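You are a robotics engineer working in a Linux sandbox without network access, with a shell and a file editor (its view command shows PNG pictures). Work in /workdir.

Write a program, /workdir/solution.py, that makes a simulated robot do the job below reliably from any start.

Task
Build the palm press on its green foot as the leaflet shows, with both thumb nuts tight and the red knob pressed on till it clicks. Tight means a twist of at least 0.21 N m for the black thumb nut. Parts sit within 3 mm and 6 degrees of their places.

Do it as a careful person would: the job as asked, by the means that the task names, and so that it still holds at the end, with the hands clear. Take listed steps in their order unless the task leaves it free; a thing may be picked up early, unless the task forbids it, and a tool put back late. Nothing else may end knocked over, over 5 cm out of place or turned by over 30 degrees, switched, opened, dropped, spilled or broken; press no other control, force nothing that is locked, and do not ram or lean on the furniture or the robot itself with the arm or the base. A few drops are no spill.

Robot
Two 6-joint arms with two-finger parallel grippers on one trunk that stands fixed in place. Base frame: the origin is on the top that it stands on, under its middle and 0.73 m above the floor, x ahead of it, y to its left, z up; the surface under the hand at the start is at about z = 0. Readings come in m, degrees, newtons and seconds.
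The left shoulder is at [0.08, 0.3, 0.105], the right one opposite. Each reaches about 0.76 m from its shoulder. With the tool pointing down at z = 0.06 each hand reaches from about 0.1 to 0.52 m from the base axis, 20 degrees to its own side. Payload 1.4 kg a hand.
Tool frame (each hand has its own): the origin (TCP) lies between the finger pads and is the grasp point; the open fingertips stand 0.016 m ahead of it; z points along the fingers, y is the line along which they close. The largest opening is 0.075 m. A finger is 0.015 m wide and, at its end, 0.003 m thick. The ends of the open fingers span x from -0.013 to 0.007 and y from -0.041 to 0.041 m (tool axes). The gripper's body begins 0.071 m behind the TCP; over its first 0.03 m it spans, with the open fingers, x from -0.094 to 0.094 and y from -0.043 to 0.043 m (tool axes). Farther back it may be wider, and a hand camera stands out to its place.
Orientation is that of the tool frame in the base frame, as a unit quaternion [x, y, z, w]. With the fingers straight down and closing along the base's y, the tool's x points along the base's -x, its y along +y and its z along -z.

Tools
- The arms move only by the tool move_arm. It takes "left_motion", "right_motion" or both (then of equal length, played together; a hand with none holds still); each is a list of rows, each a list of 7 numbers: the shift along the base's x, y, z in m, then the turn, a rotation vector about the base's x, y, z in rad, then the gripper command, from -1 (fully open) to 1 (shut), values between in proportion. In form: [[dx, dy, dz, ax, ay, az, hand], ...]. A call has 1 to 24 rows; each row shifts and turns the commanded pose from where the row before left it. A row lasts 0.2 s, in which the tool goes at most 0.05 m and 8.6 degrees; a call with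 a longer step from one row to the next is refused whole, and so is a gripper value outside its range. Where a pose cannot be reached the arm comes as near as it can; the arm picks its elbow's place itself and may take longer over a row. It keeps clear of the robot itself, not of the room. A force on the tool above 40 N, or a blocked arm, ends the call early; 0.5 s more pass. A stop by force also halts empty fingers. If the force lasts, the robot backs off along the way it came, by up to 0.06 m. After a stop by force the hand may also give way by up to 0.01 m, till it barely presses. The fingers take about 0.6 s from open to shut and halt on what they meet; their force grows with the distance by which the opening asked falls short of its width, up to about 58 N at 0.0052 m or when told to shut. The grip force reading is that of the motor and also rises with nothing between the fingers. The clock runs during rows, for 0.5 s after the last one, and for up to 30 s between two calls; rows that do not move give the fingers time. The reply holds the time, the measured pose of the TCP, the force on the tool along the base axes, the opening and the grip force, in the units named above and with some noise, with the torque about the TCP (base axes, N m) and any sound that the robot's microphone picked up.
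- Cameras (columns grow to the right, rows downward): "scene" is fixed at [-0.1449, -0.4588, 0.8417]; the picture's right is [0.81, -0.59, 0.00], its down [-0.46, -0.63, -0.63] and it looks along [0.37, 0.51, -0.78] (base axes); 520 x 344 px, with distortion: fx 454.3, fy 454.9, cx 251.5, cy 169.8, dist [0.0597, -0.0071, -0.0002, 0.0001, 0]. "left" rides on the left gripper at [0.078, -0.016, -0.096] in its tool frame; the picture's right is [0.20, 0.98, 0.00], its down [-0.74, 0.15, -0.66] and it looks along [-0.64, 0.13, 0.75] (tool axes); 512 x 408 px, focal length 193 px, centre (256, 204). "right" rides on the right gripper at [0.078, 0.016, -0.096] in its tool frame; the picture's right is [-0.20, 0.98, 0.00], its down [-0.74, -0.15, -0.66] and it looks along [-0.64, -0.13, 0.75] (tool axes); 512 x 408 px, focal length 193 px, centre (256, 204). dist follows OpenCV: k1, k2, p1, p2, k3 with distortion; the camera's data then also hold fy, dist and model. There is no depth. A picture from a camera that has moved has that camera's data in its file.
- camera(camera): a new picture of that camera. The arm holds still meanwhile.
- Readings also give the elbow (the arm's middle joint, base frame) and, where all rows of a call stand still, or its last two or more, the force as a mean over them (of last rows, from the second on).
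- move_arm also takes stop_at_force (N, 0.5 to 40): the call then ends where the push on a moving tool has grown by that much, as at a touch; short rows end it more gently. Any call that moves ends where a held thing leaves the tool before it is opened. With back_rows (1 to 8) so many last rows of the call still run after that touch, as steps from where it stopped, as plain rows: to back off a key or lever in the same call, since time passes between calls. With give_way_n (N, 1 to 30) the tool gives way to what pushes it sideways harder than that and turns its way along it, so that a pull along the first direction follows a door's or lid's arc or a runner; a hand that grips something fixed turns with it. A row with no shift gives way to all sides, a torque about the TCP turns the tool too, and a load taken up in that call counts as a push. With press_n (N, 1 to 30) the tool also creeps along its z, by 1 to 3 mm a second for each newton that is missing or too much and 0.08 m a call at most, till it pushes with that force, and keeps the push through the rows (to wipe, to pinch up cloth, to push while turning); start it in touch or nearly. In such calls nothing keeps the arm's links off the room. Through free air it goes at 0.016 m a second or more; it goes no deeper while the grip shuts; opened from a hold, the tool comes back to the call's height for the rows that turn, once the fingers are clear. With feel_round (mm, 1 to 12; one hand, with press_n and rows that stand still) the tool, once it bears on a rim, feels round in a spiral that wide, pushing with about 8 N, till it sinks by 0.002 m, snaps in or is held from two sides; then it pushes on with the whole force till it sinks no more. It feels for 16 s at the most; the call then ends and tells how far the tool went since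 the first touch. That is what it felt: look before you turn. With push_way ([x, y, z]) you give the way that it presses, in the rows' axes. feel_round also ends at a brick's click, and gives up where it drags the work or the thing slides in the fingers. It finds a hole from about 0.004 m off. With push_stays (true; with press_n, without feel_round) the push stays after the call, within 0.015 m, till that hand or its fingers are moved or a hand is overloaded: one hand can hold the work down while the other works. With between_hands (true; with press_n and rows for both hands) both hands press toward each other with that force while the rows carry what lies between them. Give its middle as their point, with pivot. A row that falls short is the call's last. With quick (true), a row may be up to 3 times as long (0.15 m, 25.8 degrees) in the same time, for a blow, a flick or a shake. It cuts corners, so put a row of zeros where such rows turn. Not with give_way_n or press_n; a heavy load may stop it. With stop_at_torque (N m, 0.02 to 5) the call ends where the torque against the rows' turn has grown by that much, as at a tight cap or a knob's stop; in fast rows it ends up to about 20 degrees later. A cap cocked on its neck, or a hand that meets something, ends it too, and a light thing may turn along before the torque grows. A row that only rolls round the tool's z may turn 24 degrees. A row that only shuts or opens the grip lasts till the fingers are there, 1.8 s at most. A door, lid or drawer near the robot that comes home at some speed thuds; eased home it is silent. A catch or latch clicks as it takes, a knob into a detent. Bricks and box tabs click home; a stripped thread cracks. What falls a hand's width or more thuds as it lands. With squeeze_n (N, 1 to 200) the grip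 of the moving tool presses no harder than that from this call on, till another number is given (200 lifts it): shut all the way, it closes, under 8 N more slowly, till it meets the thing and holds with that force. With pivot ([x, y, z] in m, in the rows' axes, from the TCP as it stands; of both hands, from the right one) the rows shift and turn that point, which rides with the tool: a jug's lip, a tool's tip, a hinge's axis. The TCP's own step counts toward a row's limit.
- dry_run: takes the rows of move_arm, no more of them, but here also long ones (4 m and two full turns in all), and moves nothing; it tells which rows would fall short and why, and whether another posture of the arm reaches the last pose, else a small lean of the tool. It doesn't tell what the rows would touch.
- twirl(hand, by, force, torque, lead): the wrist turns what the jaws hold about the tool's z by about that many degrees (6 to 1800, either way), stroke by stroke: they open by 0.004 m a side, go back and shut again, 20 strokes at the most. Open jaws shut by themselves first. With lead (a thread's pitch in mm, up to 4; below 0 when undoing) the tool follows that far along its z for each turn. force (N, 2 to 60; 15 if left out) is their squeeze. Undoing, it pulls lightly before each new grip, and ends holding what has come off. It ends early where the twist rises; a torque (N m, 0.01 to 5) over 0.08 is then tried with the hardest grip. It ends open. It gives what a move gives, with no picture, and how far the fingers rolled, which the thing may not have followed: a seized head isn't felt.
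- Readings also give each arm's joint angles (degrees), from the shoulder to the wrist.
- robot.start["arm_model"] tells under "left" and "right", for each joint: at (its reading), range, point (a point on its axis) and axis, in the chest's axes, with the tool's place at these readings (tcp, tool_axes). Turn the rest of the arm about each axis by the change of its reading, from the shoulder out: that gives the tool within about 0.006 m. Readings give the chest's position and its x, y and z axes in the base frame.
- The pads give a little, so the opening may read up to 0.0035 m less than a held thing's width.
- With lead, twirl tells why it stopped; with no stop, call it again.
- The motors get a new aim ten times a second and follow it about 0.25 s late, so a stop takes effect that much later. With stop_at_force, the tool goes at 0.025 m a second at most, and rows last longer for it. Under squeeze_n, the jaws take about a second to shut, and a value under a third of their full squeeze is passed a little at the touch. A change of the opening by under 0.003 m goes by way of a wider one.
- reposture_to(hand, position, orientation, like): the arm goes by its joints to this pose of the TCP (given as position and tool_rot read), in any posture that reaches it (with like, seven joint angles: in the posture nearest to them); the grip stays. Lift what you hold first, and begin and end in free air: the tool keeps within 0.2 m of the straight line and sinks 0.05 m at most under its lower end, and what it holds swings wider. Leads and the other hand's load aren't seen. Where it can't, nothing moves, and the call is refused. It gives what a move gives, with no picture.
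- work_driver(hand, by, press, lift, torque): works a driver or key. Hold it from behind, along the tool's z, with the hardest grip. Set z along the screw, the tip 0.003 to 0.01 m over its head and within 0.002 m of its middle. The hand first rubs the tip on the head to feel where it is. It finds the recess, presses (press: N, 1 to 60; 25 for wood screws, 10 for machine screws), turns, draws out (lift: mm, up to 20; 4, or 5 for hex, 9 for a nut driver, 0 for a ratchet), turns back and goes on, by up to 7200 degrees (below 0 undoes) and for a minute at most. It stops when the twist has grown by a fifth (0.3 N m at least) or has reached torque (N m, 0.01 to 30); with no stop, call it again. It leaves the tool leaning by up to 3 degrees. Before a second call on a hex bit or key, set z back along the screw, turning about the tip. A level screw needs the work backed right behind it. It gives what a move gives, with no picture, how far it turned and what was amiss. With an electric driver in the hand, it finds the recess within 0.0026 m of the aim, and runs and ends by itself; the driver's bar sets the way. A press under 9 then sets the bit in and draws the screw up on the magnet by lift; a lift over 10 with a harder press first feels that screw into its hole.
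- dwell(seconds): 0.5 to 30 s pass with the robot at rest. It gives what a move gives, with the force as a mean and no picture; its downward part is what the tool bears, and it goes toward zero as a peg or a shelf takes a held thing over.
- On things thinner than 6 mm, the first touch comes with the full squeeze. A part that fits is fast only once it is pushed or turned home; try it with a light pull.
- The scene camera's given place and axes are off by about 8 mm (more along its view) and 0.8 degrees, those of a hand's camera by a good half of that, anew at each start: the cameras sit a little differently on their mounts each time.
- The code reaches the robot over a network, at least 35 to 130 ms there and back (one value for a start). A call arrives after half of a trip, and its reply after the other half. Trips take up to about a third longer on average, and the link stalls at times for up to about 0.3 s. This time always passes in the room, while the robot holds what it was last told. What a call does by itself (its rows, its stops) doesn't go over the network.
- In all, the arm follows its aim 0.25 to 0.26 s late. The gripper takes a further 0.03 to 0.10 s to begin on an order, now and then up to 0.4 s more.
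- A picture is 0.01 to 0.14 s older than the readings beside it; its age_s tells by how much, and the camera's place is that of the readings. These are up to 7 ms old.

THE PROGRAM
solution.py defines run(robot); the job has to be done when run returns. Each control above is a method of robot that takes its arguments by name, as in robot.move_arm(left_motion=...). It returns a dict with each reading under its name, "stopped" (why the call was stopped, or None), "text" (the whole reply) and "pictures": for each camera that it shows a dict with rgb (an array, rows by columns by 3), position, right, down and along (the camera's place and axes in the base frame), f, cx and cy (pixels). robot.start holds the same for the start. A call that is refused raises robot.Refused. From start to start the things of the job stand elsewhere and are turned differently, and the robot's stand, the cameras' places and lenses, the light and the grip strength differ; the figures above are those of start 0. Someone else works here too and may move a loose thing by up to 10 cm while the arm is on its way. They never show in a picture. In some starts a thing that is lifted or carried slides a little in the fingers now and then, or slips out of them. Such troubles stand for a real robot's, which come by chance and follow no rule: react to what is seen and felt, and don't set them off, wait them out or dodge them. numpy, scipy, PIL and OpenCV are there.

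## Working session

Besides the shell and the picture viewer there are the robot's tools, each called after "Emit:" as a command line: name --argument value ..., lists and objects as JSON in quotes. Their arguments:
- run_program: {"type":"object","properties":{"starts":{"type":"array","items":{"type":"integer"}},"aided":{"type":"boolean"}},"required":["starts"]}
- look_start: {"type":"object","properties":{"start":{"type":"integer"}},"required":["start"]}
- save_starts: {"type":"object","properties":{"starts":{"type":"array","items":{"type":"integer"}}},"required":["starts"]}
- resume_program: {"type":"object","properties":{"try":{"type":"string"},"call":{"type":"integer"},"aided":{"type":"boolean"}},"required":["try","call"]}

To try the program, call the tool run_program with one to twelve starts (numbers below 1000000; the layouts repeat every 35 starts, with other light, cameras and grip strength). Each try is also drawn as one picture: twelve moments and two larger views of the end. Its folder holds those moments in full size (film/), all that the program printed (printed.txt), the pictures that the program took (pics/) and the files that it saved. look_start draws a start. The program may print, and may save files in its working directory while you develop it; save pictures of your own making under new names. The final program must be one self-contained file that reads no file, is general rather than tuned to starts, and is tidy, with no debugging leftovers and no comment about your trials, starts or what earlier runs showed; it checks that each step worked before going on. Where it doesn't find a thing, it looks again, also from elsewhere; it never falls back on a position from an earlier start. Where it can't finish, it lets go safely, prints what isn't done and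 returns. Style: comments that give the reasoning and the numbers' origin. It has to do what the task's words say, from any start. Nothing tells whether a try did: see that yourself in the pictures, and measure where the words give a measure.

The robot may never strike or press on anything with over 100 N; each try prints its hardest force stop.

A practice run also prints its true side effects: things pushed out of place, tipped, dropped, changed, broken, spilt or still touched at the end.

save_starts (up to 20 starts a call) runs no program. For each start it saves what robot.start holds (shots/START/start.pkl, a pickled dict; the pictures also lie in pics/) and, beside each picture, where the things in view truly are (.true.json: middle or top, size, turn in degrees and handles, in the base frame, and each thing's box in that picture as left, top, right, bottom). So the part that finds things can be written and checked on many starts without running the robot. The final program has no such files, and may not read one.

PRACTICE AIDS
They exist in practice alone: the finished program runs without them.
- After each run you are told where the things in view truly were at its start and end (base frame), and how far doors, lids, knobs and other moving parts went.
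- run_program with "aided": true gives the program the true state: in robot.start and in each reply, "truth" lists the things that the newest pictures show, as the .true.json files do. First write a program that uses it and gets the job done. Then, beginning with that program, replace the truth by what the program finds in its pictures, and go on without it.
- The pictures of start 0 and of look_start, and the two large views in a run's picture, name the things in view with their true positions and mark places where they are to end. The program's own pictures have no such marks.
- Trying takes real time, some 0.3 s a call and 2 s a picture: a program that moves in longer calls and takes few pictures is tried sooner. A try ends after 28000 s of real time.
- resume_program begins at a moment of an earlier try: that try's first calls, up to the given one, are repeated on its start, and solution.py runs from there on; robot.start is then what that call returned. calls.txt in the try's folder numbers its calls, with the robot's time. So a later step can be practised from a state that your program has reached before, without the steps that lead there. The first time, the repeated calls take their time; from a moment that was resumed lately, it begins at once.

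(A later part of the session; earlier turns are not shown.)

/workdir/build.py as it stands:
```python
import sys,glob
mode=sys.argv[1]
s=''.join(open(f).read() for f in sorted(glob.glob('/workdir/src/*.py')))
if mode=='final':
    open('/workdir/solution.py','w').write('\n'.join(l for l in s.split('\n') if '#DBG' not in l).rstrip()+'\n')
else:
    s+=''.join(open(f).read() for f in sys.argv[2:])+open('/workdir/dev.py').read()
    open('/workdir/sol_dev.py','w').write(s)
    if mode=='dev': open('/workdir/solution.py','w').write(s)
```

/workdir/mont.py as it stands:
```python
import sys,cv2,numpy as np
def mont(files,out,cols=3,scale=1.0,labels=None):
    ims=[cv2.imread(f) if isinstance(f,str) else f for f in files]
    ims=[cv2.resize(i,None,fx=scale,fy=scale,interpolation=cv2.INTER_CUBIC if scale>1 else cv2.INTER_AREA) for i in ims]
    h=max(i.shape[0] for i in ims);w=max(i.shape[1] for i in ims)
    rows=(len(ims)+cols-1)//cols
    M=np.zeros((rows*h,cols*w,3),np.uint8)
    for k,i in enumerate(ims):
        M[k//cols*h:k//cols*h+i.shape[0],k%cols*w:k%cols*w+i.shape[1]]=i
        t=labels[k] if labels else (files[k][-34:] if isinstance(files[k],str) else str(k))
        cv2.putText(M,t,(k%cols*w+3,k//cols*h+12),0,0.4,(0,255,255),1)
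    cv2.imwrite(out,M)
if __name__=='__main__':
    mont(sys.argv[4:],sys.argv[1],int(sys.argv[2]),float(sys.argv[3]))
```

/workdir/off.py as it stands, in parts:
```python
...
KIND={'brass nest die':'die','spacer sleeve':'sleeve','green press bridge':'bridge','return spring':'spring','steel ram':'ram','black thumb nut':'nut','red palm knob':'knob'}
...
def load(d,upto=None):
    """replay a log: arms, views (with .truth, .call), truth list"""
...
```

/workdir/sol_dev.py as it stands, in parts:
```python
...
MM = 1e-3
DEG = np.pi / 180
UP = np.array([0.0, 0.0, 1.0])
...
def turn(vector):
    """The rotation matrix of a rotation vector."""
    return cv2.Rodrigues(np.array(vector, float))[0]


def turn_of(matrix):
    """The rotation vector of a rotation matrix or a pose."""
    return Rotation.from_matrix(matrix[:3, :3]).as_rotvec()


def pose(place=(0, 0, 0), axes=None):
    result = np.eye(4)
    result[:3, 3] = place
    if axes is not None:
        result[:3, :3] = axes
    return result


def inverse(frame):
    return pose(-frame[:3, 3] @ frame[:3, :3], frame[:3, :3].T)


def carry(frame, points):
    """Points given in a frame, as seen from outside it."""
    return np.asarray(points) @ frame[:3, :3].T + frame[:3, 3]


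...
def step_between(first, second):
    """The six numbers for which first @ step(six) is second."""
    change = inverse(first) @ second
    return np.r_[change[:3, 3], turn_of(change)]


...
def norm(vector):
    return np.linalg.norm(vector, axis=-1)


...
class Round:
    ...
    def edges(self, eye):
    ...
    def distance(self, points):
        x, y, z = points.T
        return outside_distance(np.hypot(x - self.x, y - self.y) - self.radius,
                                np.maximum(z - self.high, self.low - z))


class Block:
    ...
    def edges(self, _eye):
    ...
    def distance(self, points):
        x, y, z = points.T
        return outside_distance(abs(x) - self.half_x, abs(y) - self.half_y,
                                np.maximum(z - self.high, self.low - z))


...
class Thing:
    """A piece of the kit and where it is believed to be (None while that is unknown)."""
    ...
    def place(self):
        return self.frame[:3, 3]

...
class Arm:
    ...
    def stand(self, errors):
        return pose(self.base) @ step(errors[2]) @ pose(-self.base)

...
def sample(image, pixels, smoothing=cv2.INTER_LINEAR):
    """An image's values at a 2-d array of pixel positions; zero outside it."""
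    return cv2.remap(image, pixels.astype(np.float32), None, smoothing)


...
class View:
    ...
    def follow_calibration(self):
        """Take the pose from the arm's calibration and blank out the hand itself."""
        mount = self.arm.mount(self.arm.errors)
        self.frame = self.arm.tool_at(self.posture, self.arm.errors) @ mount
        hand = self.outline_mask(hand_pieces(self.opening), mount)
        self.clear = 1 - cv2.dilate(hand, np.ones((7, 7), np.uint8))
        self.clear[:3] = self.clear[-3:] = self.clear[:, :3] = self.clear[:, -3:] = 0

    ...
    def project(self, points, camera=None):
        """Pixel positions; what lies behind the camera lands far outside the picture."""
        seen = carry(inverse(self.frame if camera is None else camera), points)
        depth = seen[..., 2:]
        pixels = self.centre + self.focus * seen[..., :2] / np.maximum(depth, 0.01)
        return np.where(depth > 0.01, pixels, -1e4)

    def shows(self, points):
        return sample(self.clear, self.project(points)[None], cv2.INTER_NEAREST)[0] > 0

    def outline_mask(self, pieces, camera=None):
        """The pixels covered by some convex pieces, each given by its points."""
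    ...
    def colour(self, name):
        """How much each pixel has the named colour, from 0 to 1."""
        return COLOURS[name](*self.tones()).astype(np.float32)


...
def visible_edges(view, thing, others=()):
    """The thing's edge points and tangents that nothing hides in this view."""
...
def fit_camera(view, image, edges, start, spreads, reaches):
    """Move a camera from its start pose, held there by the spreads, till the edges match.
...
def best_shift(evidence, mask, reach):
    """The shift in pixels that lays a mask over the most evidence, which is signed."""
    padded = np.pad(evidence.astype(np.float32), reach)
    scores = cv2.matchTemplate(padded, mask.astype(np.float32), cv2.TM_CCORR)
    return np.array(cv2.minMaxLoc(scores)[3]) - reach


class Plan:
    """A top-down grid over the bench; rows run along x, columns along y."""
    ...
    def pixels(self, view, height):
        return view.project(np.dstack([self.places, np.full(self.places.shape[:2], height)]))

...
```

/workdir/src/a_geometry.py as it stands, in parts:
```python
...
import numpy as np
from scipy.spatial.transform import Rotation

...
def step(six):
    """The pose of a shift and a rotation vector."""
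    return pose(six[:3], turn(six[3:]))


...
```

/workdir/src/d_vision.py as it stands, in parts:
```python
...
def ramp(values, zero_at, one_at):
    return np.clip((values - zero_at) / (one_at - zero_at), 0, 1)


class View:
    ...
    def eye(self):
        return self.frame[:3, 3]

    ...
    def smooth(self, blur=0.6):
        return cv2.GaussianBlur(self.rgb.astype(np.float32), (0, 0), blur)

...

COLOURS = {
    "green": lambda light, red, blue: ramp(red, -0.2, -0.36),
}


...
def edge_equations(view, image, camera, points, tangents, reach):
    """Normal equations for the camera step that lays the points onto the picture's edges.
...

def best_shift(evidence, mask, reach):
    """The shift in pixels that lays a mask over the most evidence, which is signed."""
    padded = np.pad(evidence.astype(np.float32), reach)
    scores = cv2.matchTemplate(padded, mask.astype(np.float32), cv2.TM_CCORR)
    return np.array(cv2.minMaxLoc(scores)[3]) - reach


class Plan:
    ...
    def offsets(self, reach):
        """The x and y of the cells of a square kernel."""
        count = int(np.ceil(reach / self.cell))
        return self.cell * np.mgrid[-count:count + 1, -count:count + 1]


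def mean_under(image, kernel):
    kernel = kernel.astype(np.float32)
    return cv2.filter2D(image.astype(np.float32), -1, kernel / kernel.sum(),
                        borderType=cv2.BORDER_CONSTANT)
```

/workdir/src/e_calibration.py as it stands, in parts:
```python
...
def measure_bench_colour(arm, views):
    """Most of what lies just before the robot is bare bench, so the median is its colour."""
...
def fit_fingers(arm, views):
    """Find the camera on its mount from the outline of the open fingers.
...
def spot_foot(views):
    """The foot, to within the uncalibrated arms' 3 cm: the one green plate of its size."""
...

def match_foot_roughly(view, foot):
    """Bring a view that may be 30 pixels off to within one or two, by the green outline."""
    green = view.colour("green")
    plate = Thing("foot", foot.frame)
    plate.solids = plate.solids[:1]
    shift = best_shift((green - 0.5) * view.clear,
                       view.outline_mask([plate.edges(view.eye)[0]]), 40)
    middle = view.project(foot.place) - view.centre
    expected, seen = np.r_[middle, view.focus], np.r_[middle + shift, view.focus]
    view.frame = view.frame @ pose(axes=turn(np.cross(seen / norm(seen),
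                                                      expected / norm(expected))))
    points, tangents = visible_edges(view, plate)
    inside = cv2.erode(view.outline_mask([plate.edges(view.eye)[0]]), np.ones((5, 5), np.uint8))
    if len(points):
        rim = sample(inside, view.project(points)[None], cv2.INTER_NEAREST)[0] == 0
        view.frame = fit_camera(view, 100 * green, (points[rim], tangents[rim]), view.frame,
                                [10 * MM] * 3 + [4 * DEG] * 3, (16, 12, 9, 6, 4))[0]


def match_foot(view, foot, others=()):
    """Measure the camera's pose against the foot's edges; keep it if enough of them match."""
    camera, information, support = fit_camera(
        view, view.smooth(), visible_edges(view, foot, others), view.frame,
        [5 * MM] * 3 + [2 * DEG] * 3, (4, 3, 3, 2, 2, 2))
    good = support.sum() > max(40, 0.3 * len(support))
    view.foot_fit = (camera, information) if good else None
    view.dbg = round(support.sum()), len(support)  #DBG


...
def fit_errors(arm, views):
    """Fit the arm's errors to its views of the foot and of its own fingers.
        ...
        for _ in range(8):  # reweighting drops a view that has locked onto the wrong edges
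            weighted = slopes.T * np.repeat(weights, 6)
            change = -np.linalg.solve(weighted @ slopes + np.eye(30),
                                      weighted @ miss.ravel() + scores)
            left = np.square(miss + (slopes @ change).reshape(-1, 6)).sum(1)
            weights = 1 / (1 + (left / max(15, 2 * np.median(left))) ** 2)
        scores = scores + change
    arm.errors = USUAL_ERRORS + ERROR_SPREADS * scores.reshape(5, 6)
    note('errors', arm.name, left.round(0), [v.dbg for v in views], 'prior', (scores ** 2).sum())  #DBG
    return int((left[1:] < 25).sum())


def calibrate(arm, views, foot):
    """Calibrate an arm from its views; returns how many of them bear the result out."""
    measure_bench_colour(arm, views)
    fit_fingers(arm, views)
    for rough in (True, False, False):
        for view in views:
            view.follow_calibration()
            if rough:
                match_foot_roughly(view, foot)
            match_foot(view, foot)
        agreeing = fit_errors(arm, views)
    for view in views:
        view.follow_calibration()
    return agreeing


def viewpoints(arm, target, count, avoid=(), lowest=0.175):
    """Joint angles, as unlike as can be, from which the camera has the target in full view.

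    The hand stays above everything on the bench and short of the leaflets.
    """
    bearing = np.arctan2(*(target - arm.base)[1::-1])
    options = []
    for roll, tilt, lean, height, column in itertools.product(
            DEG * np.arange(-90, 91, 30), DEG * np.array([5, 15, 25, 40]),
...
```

View /workdir/tmp/m.png

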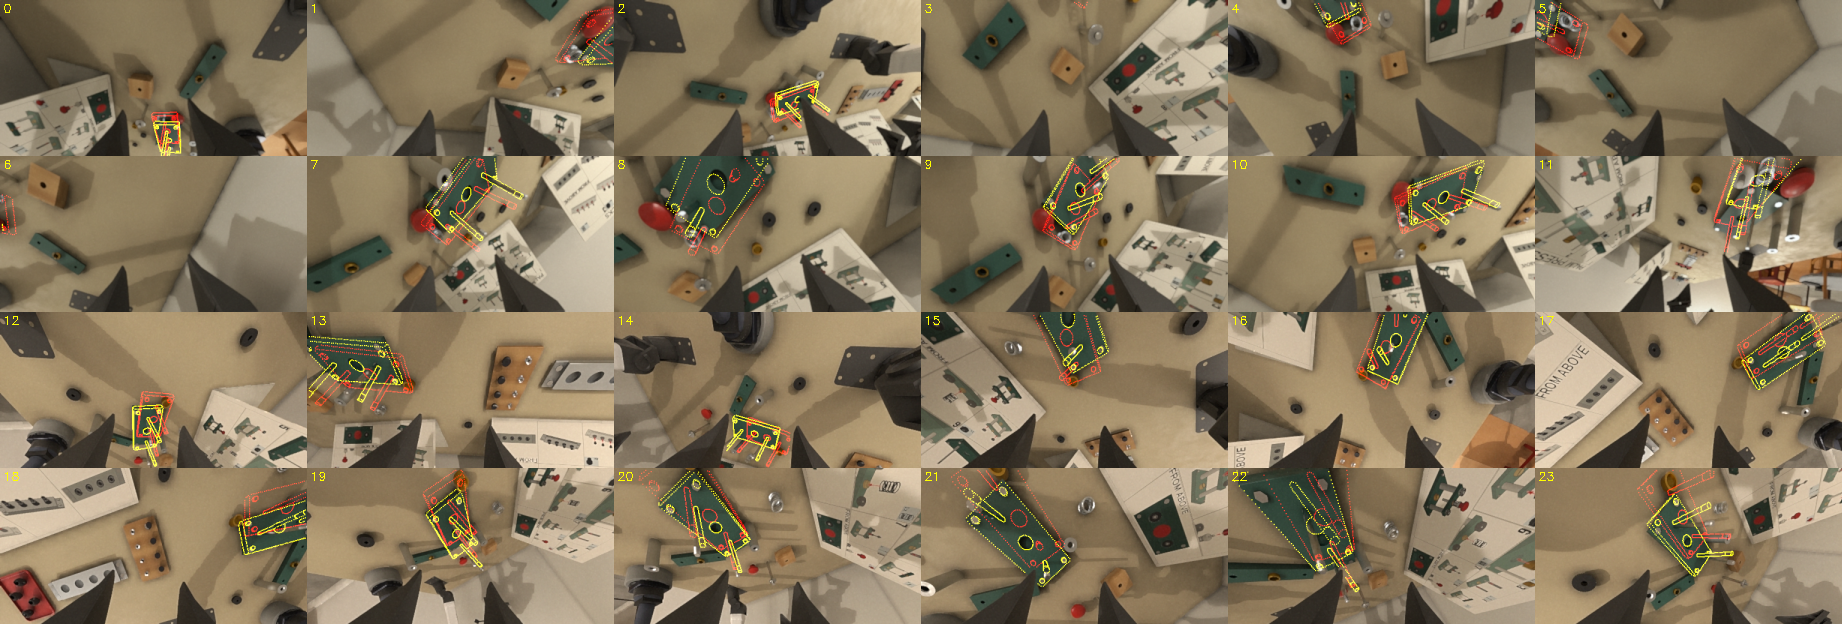

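```bash
cd /workdir && export OMP_NUM_THREADS=1 OPENBLAS_NUM_THREADS=1 && python3 - <<'E'
s=open('src/e_calibration.py').read()
a=s.index('def match_foot_roughly'); b=s.index('def match_foot(')
s=s[:a]+'''def match_foot_roughly(view, foot):
    """Measure a camera's pose that may be 40 pixels off, by the foot's green outline."""
    green = view.colour("green")
    plate = Thing("foot", foot.frame)
    plate.solids = plate.solids[:1]
    outline = [plate.edges(view.eye)[0]]
    view.foot_fit = None
    if view.shows(outline[0]).mean() < 0.4:
        return
    shift = best_shift((green - 0.5) * view.clear, view.outline_mask(outline), 50)
    middle = view.project(foot.place) - view.centre
    expected, seen = np.r_[middle, view.focus], np.r_[middle + shift, view.focus]
    view.frame = view.frame @ pose(axes=turn(np.cross(seen / norm(seen),
                                                      expected / norm(expected))))
    points, tangents = visible_edges(view, plate)
    inside = cv2.erode(view.outline_mask(outline), np.ones((5, 5), np.uint8))
    if len(points):
        rim = sample(inside, view.project(points)[None], cv2.INTER_NEAREST)[0] == 0
        camera, information, support = fit_camera(
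            view, 100 * green, (points[rim], tangents[rim]), view.frame,
            [15 * MM] * 3 + [5 * DEG] * 3, (16, 12, 9, 6, 6))
        if support.sum() > 30:  # shadows shift the whole outline, so it counts for a tenth
            view.foot_fit = camera, information / 10


'''+s[b:]
a=s.index('def calibrate'); b=s.index('def viewpoints')
s=s[:a]+'''def centre_room(arms, foot):
    """Shift and turn the room's frame so that the two bases lie where they should, on average."""
    left, right = (carry(arm.stand(arm.errors), arm.base) for arm in arms)
    axes = turn(np.arctan2(*(left - right)[:2]) * UP)
    change = pose((arms[0].base + arms[1].base - axes @ (left + right)) * (0.5, 0.5, 0), axes)
    foot.frame = change @ foot.frame
    for arm in arms:
        base = pose(arm.base)
        arm.errors[2] = step_between(base, change @ arm.stand(arm.errors) @ base)


def calibrate(arms, views, foot):
    """Calibrate both arms; returns for each how many of its views bear the result out."""
    own = {arm: [view for view in views if view.arm is arm] for arm in arms}
    for arm in arms:
        fit_fingers(arm, own[arm])
    for match in [match_foot_roughly] * 2 + [match_foot] * 3:
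        centre_room(arms, foot)
        for view in views:
            view.follow_calibration()
            match(view, foot)
        agreeing = [fit_errors(arm, own[arm]) for arm in arms]
    for view in views:
        view.follow_calibration()
    return agreeing


'''+s[b:]
s=s.replace(", [v.dbg for v in views], 'prior'",", 'prior'").replace("    view.dbg = round(support.sum()), len(support)  #DBG\n","")
open('src/e_calibration.py','w').write(s)
E
python3 build.py x e1.py; cat > t2.py <<'E'
from off import *
for d in sys.argv[1:]:
    arms,views,truth=load(d); N=[]
    sol_dev.note=lambda *a:N.append(a)
    for a in arms: measure_bench_colour(a,[v for v in views[:18] if v.arm is a])
    t0=time.time()
    foot=spot_foot(views[:18]); r=calibrate(arms,views,foot)
    h=[t for t in truth if t['name']=='ram holder'][0]['centre']
    print(d[-7:],r,['%d/%d'%((n[2][1:]<25).sum(),len(n[2])-1) for n in N if n[0]=='errors'][2:],'prior %.0f %.0f'%(N[-2][-1],N[-1][-1]),((foot.place-h)[:2]-(-.1,.215))/MM,'%.1f'%(turn_of(foot.frame)[2]/DEG),'%.0fs'%(time.time()-t0))
    pickle.dump((arms,views,foot,truth),open('tmp/S%s.pkl'%d.split('start')[1],'wb'))
E
python3 t2.py runs/009_start{0,1,2,3,4,5} & python3 t2.py runs/009_start{7,8,9,10,11,12}; wait
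```

```text
_start7 [15, 17] ['14/14', '16/17', '12/14', '12/17', '15/15', '17/17', '15/15', '17/17'] prior 15 13 [  3.031 -13.547] 86.8 10s
_start8 [16, 17] ['15/16', '14/14', '14/17', '12/13', '16/17', '17/17', '16/17', '17/17'] prior 8 7 [  15.598 -115.036] 89.2 10s
_start9 [15, 15] ['16/16', '13/13', '15/16', '15/15', '15/16', '15/15', '15/16', '15/15'] prior 5 15 [-8.967 -2.172] 89.1 9s
start10 [16, 15] ['16/17', '14/14', '14/17', '7/12', '16/17', '14/15', '16/17', '15/15'] prior 5 13 [1.068 6.775] 91.7 10s
start11 [16, 14] ['14/15', '8/10', '16/17', '10/11', '16/17', '14/14', '16/17', '14/14'] prior 8 7 [-6.588  3.975] 90.4 9s
start12 [17, 17] ['15/15', '17/17', '16/17', '17/17', '17/17', '17/17', '17/17', '17/17'] prior 8 8 [ 7.686 -1.209] 89.5 10s
_start0 [17, 17] ['15/15', '14/14', '16/17', '16/16', '16/17', '17/17', '16/17', '17/17'] prior 9 8 [-6.964  4.19 ] 90.8 10s
_start1 [15, 13] ['17/17', '7/9', '15/17', '7/7', '15/16', '12/12', '15/17', '13/13'] prior 12 10 [3.544 0.123] 89.7 9s
_start2 [16, 13] ['17/17', '10/11', '13/17', '10/11', '16/17', '13/13', '16/17', '13/13'] prior 5 5 [-1.048  2.346] 90.6 10s
_start3 [15, 17] ['17/17', '14/14', '14/17', '16/17', '15/17', '17/17', '15/17', '17/17'] prior 8 7 [2.831 3.326] 89.9 10s
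_start4 [17, 17] ['17/17', '16/16', '17/17', '12/16', '17/17', '17/17', '17/17', '17/17'] prior 9 18 [-16.315  -5.372] 89.6 10s
_start5 [17, 15] ['17/17', '12/12', '17/17', '13/14', '17/17', '15/15', '17/17', '15/15'] prior 8 7 [-0.411  4.36 ] 91.5 9s
```

```bash
cd /workdir && export OMP_NUM_THREADS=1 OPENBLAS_NUM_THREADS=1 && cat > t3.py <<'E'
from off import *
arms,views,foot,truth=pickle.load(open('tmp/S%s.pkl'%sys.argv[1],'rb'))
plan=Plan((-0.02,-0.55),(0.62,0.55),0.0015)
ims=[]
for h in (0,0.016,0.030,0.075,0.0896):
    t0=time.time()
    acc=0;W=0
    for v in views:
        px=plan.pixels(v,h)
        P=np.dstack([plan.places,0*plan.places[...,0]+h])-v.eye
        d=norm(P); el=-P[...,2]/d
        w=sample(v.clear,px)*el**2/d**2
        im=sample(np.log((v.rgb.astype('f4')+4)/(v.arm.bench_colour+4)),px)
        acc=acc+w[...,None]*im; W=W+w
    m=np.exp(acc/(W[...,None]+1e-6))*140
    ims.append(np.clip(m,0,255).astype('u1')[::-1,::-1,::-1].copy()); print(time.time()-t0)
ims.append(cv2.cvtColor(np.clip(W*1.5,0,255).astype('u1')[::-1,::-1],cv2.COLOR_GRAY2BGR))
mont(ims,'tmp/m.png',2,1.1)
E
python3 t3.py 7
```

```text
1.0991544723510742
1.0374062061309814
1.0393273830413818
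1.0227093696594238
1.053126335144043
```

View /workdir/tmp/m.png

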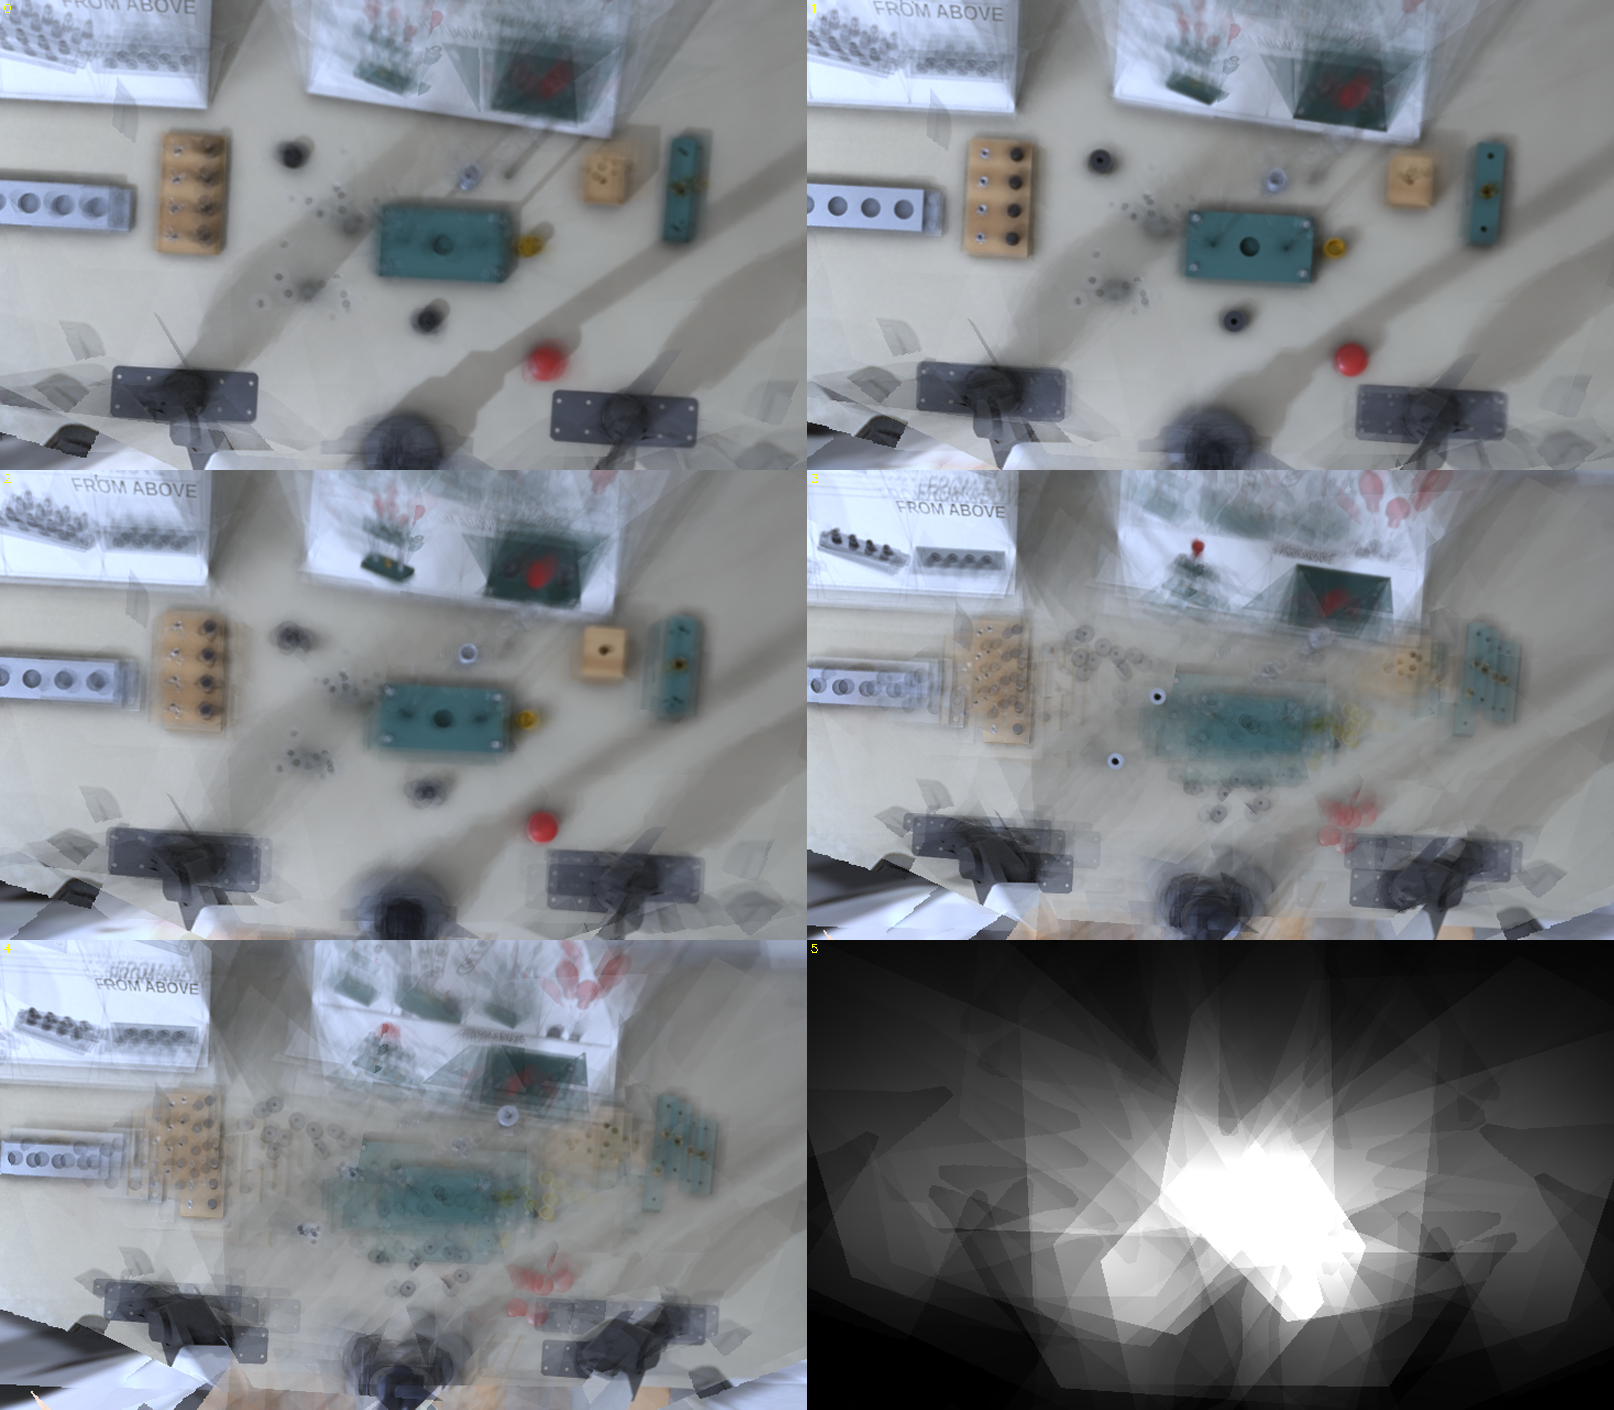

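```bash
cd /workdir && export OMP_NUM_THREADS=1 OPENBLAS_NUM_THREADS=1 && cat >> off.py <<'E'
def to_room(foot,truth,true_foot=None):
    h=np.array([t for t in truth if t['name']=='ram holder'][0]['centre'])+(-.1,.215,0); h[2]=0
    if abs(h[1]-foot.place[1])>0.04: h[1]+=round((foot.place[1]-h[1])/0.12)*0.12
    return foot.frame@inverse(pose(h,turn(90*DEG*UP)))
E
cat > t3.py <<'E'
from off import *
H=dict(die=20,nut=14.8,knob=25,spring=29,sleeve=75,ram=89.6,bridge=24)
rows={k:[] for k in H}; prof={k:[] for k in H}
for s in (0,1,2,3,4,5,7,8,9,10,11,12):
  arms,views,foot,truth=pickle.load(open('tmp/S%s.pkl'%s,'rb')); G=to_room(foot,truth)
  T=[np.log((v.rgb.astype('f4')+4)/(v.arm.bench_colour+4)) for v in views]
  for t in truth:
    if t['name'] not in KIND: continue
    k=KIND[t['name']]; c=carry(G,t['centre']); h=H[k]*MM
    plan=Plan(c[:2]-0.03,c[:2]+0.0301,0.001); acc=W=0
    for v,tt in zip(views,T):
        px=plan.pixels(v,h); P=c-v.eye; d=norm(P); w=sample(v.clear,px)*(P[2]/d)**2/d**2
        acc=acc+w[...,None]*sample(tt,px); W=W+w
    m=acc/(W[...,None]+1e-6)
    rows[k].append(np.clip(np.exp(m)*120,0,255).astype('u1')[::-1,::-1,::-1])
    r=norm(plan.places-c[:2])/MM; m=np.dstack([m[...,1],m[...,0]-m[...,1],m[...,2]-m[...,1]])
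    prof[k].append([m[(r>=a)&(r<b)].mean(0) for a,b in ((0,3),(6,9),(9,11),(26,30))])
for k in H:
    p=np.array(prof[k]); print(k,len(p)); print(' min',p.min(0).round(2).tolist()); print(' max',p.max(0).round(2).tolist())
ims=[]
for k in H: ims+=rows[k]+[0*rows[k][0]]*(-len(rows[k])%12)
mont(ims,'tmp/m.png',12,2,['']*len(ims))
E
python3 t3.py
```

```text
die 12
 min [[-0.59, -0.01, -1.19], [-0.89, -0.01, -1.55], [-0.66, 0.0, -1.36], [-0.35, -0.11, -0.22]]
 max [[0.12, 0.23, 0.0], [0.11, 0.36, -0.01], [0.09, 0.32, -0.04], [0.02, 0.04, 0.01]]
nut 24
 min [[-2.73, -0.04, 0.01], [-1.1, -0.09, 0.01], [-1.1, -0.09, 0.01], [-0.41, -0.15, -0.03]]
 max [[0.14, 0.06, 0.15], [0.05, -0.01, 0.21], [-0.07, -0.01, 0.2], [0.12, 0.02, 0.05]]
knob 12
 min [[-1.08, 0.19, 0.01], [-1.05, 0.38, 0.0], [-1.05, 0.39, 0.0], [-0.6, 0.03, -0.02]]
 max [[-0.25, 1.16, 0.07], [-0.45, 1.1, 0.08], [-0.44, 1.06, 0.09], [-0.16, 0.28, 0.02]]
spring 12
 min [[-0.78, -0.07, 0.0], [-0.61, -0.07, 0.01], [-0.27, -0.09, 0.01], [-0.3, -0.19, -0.0]]
 max [[-0.05, -0.0, 0.12], [-0.07, -0.0, 0.13], [-0.02, -0.0, 0.17], [0.01, 0.12, 0.05]]
sleeve 24
 min [[-2.37, -0.17, -0.05], [-0.22, -0.15, 0.01], [-0.2, -0.14, 0.01], [-0.51, -0.14, -0.02]]
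 max [[0.15, 0.05, 0.12], [0.23, -0.0, 0.2], [0.19, -0.0, 0.17], [0.15, 0.01, 0.07]]
ram 12
 min [[-0.44, -0.07, 0.06], [-0.26, -0.08, 0.06], [-0.25, -0.08, 0.07], [-0.32, -0.07, -0.05]]
 max [[-0.13, -0.05, 0.15], [-0.05, -0.06, 0.17], [-0.01, -0.05, 0.17], [0.07, 0.05, 0.11]]
bridge 12
 min [[-2.17, -0.41, -0.9], [-1.09, -0.32, -0.54], [-0.89, -0.28, -0.32], [-0.49, -0.22, -0.03]]
 max [[-0.41, 0.16, 0.1], [-0.51, 0.1, 0.05], [-0.57, -0.09, 0.01], [-0.27, -0.18, 0.06]]
```

View /workdir/tmp/m.png

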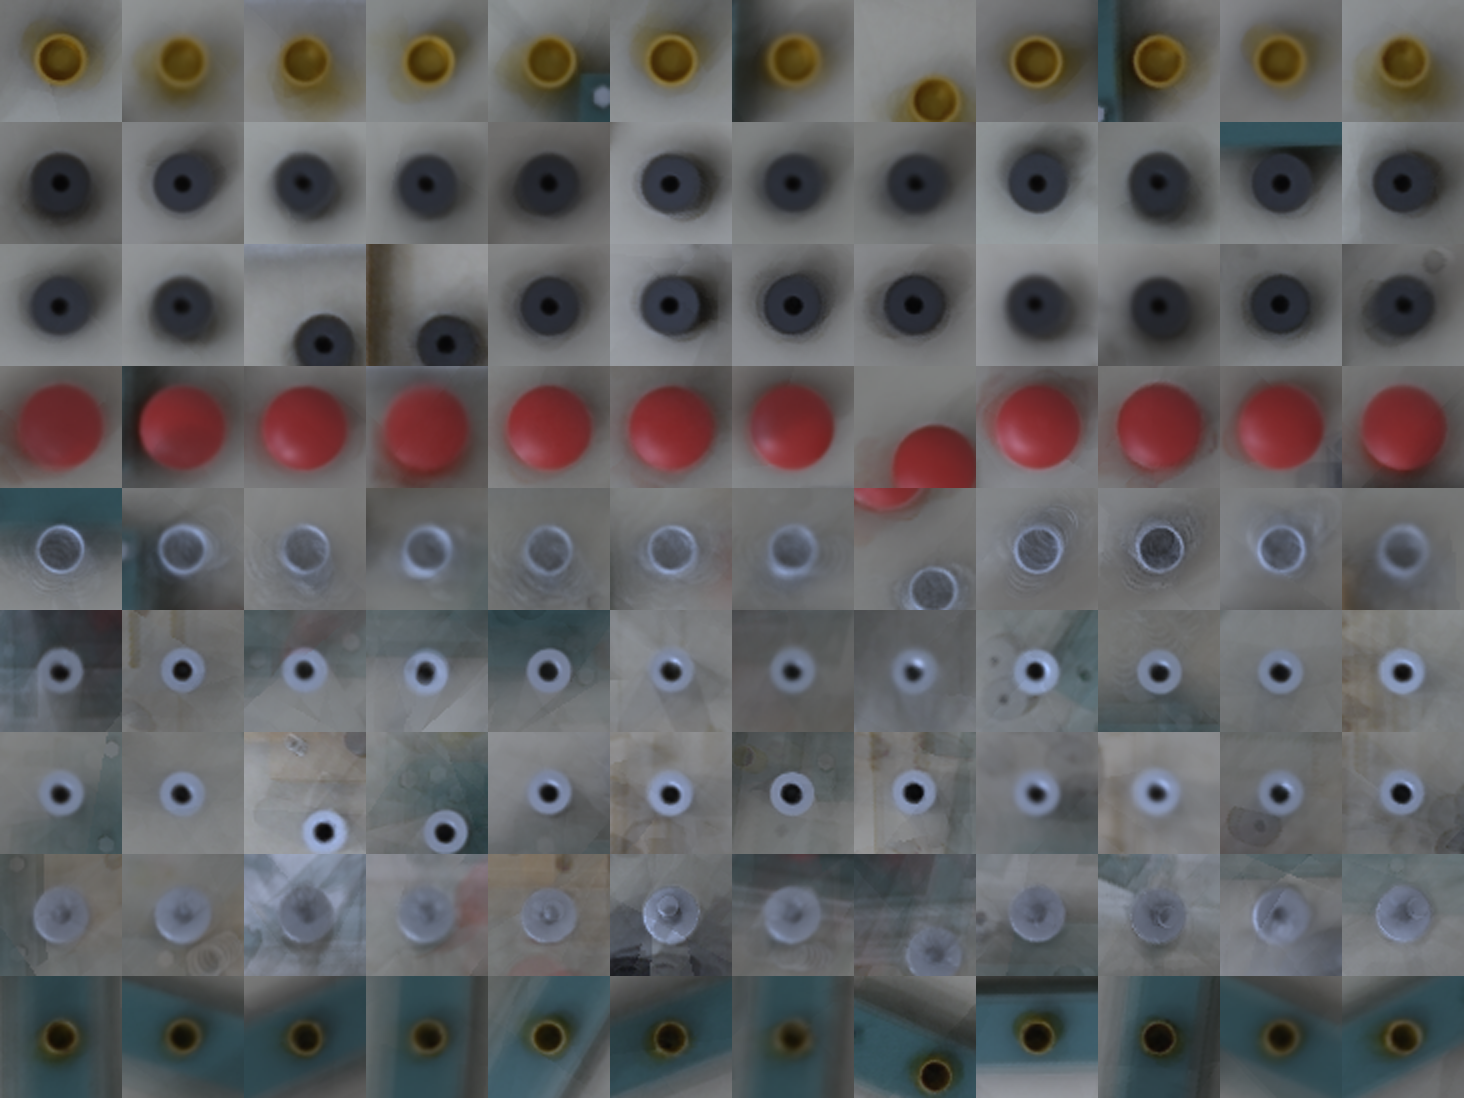

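```bash
cd /workdir && export OMP_NUM_THREADS=1 OPENBLAS_NUM_THREADS=1 && python3 - <<'E'
s=open('src/d_vision.py').read()
s=s.replace('''COLOURS = {
    "green": lambda light, red, blue: ramp(red, -0.2, -0.36),
}
''','''# Each ramp runs from a tone that the bench or a shadow may have to one that the part has.
COLOURS = {
    "green": lambda light, red, blue: ramp(red, -0.2, -0.36),
    "brass": lambda light, red, blue: ramp(blue, -0.4, -0.8),
    "red": lambda light, red, blue: ramp(red, 0.45, 0.8),
    "black": lambda light, red, blue: (ramp(light, -0.3, -0.6) * ramp(blue, -0.05, 0.05)
                                       * ramp(abs(red), 0.3, 0.15)),
    "steel": lambda light, red, blue: (ramp(light, -0.8, -0.5) * ramp(blue, 0.01, 0.06)
                                       * ramp(abs(red), 0.3, 0.15)),
    "hole": lambda light, red, blue: ramp(light, -0.5, -1.3),
    "wood": lambda light, red, blue: ramp(red - blue, 0.15, 0.3),
    "paper": lambda light, red, blue: ramp(light, -0.5, -0.2) * ramp(blue, 0.06, 0.12),
    "bench": lambda light, red, blue: ramp(np.hypot(red, blue), 0.13, 0.07),
}
''')
s=s.replace('''def best_shift(''','''def fit_thing(thing, views, spreads, reaches, others=()):
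    """Move a thing, held at its pose by the spreads, till its edges match in the views.

    Returns the moved thing and the share of its visible edges that are met.
    """
    moved, hold = Thing(thing.kind, thing.frame), np.diag(1 / np.square(spreads))
    images = [view.smooth() for view in views]
    for reach in reaches:
        total, pulls, met = hold.copy(), hold @ step_between(moved.frame, thing.frame), [[]]
        for view, image in zip(views, images):
            information, pull, support = edge_equations(
                view, image, view.frame, *visible_edges(view, moved, others), reach)
            # A step of the thing acts like the opposite step of the camera.
            seen = inverse(view.frame) @ moved.frame
            axes = seen[:3, :3]
            like = -np.block([[axes, np.cross(seen[:3, 3], axes.T).T], [0 * axes, axes]])
            total, pulls = total + like.T @ information @ like, pulls + like.T @ pull
            met.append(support)
        moved.frame = moved.frame @ step(np.linalg.solve(total, pulls))
    met = np.concatenate(met)
    return moved, met.sum() / max(len(met), 15)


def best_shift(''')
open('src/d_vision.py','w').write(s)
E
cat > src/f_search.py <<'E'
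# ---------------------------------------------------------------- finding things

# What each part looks like from above, in mm: height and radius of its clearest circle,
# and the colours between pairs of radii at that height.
LOOKS = {
    "bridge": (24, 7.5, [("hole", 0, 5), ("green", 13, 17)]),
    "die": (20, 12.6, [("brass", 0, 11)]),
    "knob": (25, 20.8, [("red", 0, 18)]),
    "nut": (15, 14.7, [("hole", 0, 3), ("black", 6, 13)]),
    "sleeve": (75, 11, [("hole", 0, 3), ("steel", 6.5, 10)]),
    "ram": (90, 14, [("steel", 0, 13)]),
    "spring": (29, 11.5, [("steel", 9, 11.5)]),
}
# How freely a fit may move a thing that stands on the bench.
STANDING = [10 * MM, 10 * MM, 0.3 * MM, 0.1 * DEG, 0.1 * DEG, 10 * DEG]


def mosaics(views, plan, heights):
    """The views' tones laid onto level planes and averaged, steep and near views first.

    Only what truly lies in a plane comes out sharp in it.
    """
    sums = np.zeros((len(heights), *plan.places.shape[:2], 4), np.float32)
    for view in views:
        rows, columns = np.indices(view.clear.shape)
        rays = np.dstack([columns - view.centre[0], rows - view.centre[1], view.focus + 0 * rows])
        steep = np.maximum(-rays @ view.frame[2, :3] / norm(rays), 0)
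        weight = (view.clear * steep ** 4 / view.eye[2] ** 2).astype(np.float32)
        weighted = cv2.merge([tone * weight for tone in view.tones()] + [weight])
        lens = np.array([[view.focus, 0, view.centre[0]], [0, view.focus, view.centre[1]], UP])
        for total, height in zip(sums, heights):
            cells = [[0, plan.cell, plan.least[0]], [plan.cell, 0, plan.least[1]], height * UP, UP]
            total += cv2.warpPerspective(weighted, lens @ inverse(view.frame)[:3] @ cells,
                                         total.shape[1::-1],
                                         flags=cv2.INTER_LINEAR | cv2.WARP_INVERSE_MAP)
    return np.moveaxis(sums[..., :3] / (sums[..., 3:] + 1e-3), -1, 1)


def circle_scores(tones, plan, radius):
    """How well the edges round each cell run along a circle: 1 at best, 0 for clutter."""
    doubled, strength = 0, 0
    for tone, scale in zip(tones, (1, 2, 3)):  # hues vary less than brightness does
        down, right = np.gradient(scale * cv2.GaussianBlur(tone, (0, 0), 0.7), plan.cell / MM)
        doubled, strength = doubled + (down + 1j * right) ** 2, strength + down ** 2 + right ** 2
    doubled /= strength + 0.012 ** 2  # grain makes slopes of about 1 % per mm
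    x, y = plan.offsets(radius + 2 * MM)
    ring = abs(np.hypot(x, y) - radius) < 1.2 * MM
    kernel = ring * np.exp(2j * np.arctan2(y, x)) / ring.sum()
    return sum(cv2.filter2D(part(doubled).astype(np.float32), -1, part(kernel).astype(np.float32))
               for part in (np.real, np.imag))


def look_scores(kind, tones, plan):
    """How much each cell of the mosaic at the kind's height looks like that part's middle."""
    _, radius, zones = LOOKS[kind]
    scores = np.maximum(circle_scores(tones, plan, radius * MM), 0)
    for colour, inner, outer in zones:
        out = np.hypot(*plan.offsets(outer * MM)) / MM
        scores *= mean_under(COLOURS[colour](*tones), (out >= inner) & (out <= outer))
    return scores


def bridge_heading(tones, plan, place):
    """The direction in which green runs on both sides of the bushing."""
    headings = DEG * np.arange(0, 180, 2)
    top = [(x, y, 0) for x in range(-60, 61, 6) for y in range(-18, 19, 3)]
    cells = np.array([(MM * np.array(top) @ turn(heading * UP).T)[:, :2] + place - plan.least
                      for heading in headings]) / plan.cell
    return headings[sample(COLOURS["green"](*tones), cells[..., ::-1]).sum(1).argmax()]


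def sightings(kinds, views, plan, free):
    """Likely places of parts on the free cells of the plan, as (score, thing), best first."""
    found = []
    for kind, tones in zip(kinds, mosaics(views, plan, [LOOKS[kind][0] * MM for kind in kinds])):
        scores = look_scores(kind, tones, plan) * free
        for _ in range(4):
            score, place = scores.max(), plan.places.reshape(-1, 2)[scores.argmax()]
            scores[norm(plan.places - place) < 20 * MM] = 0
            heading = bridge_heading(tones, plan, place) if kind == "bridge" else 0
            found.append((score, Thing(kind, pose([*place, 0], turn(heading * UP)))))
    return sorted(found, key=lambda each: -each[0])


def leaflet_fronts(tones, plan):
    """For each column of the plan, the x at which the bench gives way to a leaflet."""
    evidence = COLOURS["paper"](*tones) - COLOURS["bench"](*tones) - 0.05
    evidence[plan.places[..., 0] < 0.3] = -1  # the robot's own white links
    behind = np.cumsum(evidence[::-1], axis=0)[::-1]
    # The median passes over steel parts, which are as pale as paper but narrow.
    return median_filter(plan.places[behind.argmax(0), 0, 0], int(0.09 / plan.cell), mode="nearest")


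E
sed -i 's/^from scipy.spatial.transform import Rotation/from scipy.ndimage import median_filter\nfrom scipy.spatial.transform import Rotation/' src/a_geometry.py
python3 build.py x e1.py; cat > t3.py <<'E'
from off import *
ims=[]
for s in sys.argv[2:]:
  arms,views,foot,truth=pickle.load(open('tmp/S%s.pkl'%s,'rb')); G=to_room(foot,truth)
  t0=time.time()
  plan=Plan((-0.05,-0.6),(0.65,0.6),0.0015)
  floor=mosaics(views,plan,[0])[0]; fr=leaflet_fronts(floor,plan)
  P=np.dstack([plan.places,0*plan.places[...,0]+0.01]).reshape(-1,3)
  free=(plan.places[...,0]<fr)&(foot.distance(P).reshape(floor[0].shape)>0.005)
  S=sightings(list(LOOKS),views,plan,free); t1=time.time()-t0
  out={k:[] for k in LOOKS}
  for sc,t in S:
    if len(out[t.kind])>(2 if t.kind in('nut','sleeve') else 1): continue
    d=min(norm(carry(G,u['centre'])[:2]-t.place[:2]) for u in truth if KIND.get(u['name'])==t.kind)
    vs=sorted([v for v in views if v.shows(t.edges(v.eye)[0]).mean()>0.9],key=lambda v:norm(v.eye-t.place))[:5]
    m,sh=fit_thing(t,vs,STANDING,(4,3,2,2),[foot])
    out[t.kind].append(('%s%d/%d'%('' if d<0.03 else 'x',sc*100,sh*100)))
  print(s,'%.1fs'%t1,' | '.join(k[:3]+' '+' '.join(v) for k,v in out.items()))
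  im=np.clip(np.exp(np.dstack([floor[0]+floor[2],floor[0],floor[0]+floor[1]]))*140,0,255).astype('u1')
  im[abs(plan.places[...,0]-fr)<0.003]=(0,0,255); ims.append(im[::-1,::-1])
mont(ims,sys.argv[1],3,0.6)
E
python3 t3.py tmp/a.png 0 1 2 3 4 5 & python3 t3.py tmp/b.png 7 8 9 10 11 12; wait; python3 mont.py tmp/m.png 1 1 tmp/a.png tmp/b.png
```

```text
0 2.9s bri 54/46 x23/20 | die 96/50 x38/17 | kno 97/64 x40/10 | nut 96/62 96/68 x48/9 | sle 93/46 64/52 x8/25 | ram 95/51 x56/10 | spr x92/19 x91/17
1 2.9s bri 85/39 x27/14 | die 85/40 x19/11 | kno 95/41 x35/10 | nut 96/57 95/54 x62/11 | sle 75/49 73/46 x12/8 | ram 95/36 x53/9 | spr x89/23 87/25
2 2.7s bri 84/50 x35/13 | die 91/46 x13/12 | kno 94/58 x43/11 | nut 97/63 94/58 x56/10 | sle 89/53 67/59 x7/19 | ram 74/51 x61/13 | spr 86/31 x81/23
3 2.7s bri 71/45 x27/17 | die 96/44 x11/10 | kno 96/50 x30/7 | nut 96/50 96/49 x40/10 | sle 68/32 38/50 x29/13 | ram 92/42 x57/10 | spr x91/21 90/30
4 2.8s bri 48/61 x24/12 | die 93/51 x33/16 | kno 95/63 x23/10 | nut 95/43 94/53 x44/11 | sle 83/52 82/55 x12/15 | ram 95/46 x50/9 | spr x89/22 88/36
5 2.8s bri 81/48 x31/15 | die 94/46 x16/16 | kno 95/63 x25/11 | nut 96/63 93/49 x43/13 | sle 90/41 78/54 x8/12 | ram 93/45 x46/19 | spr 89/32 x88/22
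7 2.9s bri 55/44 x17/18 | die 92/44 x11/14 | kno 93/52 x38/6 | nut 96/53 95/59 x37/10 | sle 85/52 83/41 x8/10 | ram 91/32 x51/13 | spr x92/19 89/24
8 2.8s bri 84/61 x32/25 | die 87/52 x16/17 | kno 96/57 x32/10 | nut 96/64 96/72 x48/13 | sle 94/59 85/67 x9/20 | ram 91/51 x59/14 | spr 90/41 x87/20
9 2.8s bri 62/38 x31/10 | die 91/50 x21/15 | kno 92/59 x39/9 | nut 97/61 92/68 x43/10 | sle 89/59 86/53 x7/11 | ram 94/45 x55/11 | spr 92/32 x88/20
10 2.8s bri 75/68 x41/16 | die 94/45 x5/12 | kno 95/55 x29/12 | nut 98/61 98/44 x46/17 | sle 97/51 92/59 x14/9 | ram 89/50 x57/23 | spr 91/34 x83/22
11 2.8s bri 75/45 x24/9 | die 95/42 x21/11 | kno 96/46 x44/8 | nut 95/52 95/45 x55/7 | sle 63/36 44/53 x7/12 | ram 90/45 x51/15 | spr x92/19 91/27
12 2.9s bri 69/59 x18/17 | die 75/49 x30/18 | kno 96/53 x26/11 | nut 97/59 96/48 x51/12 | sle 89/41 62/50 x9/13 | ram 94/46 x50/9 | spr x87/20 87/28
```

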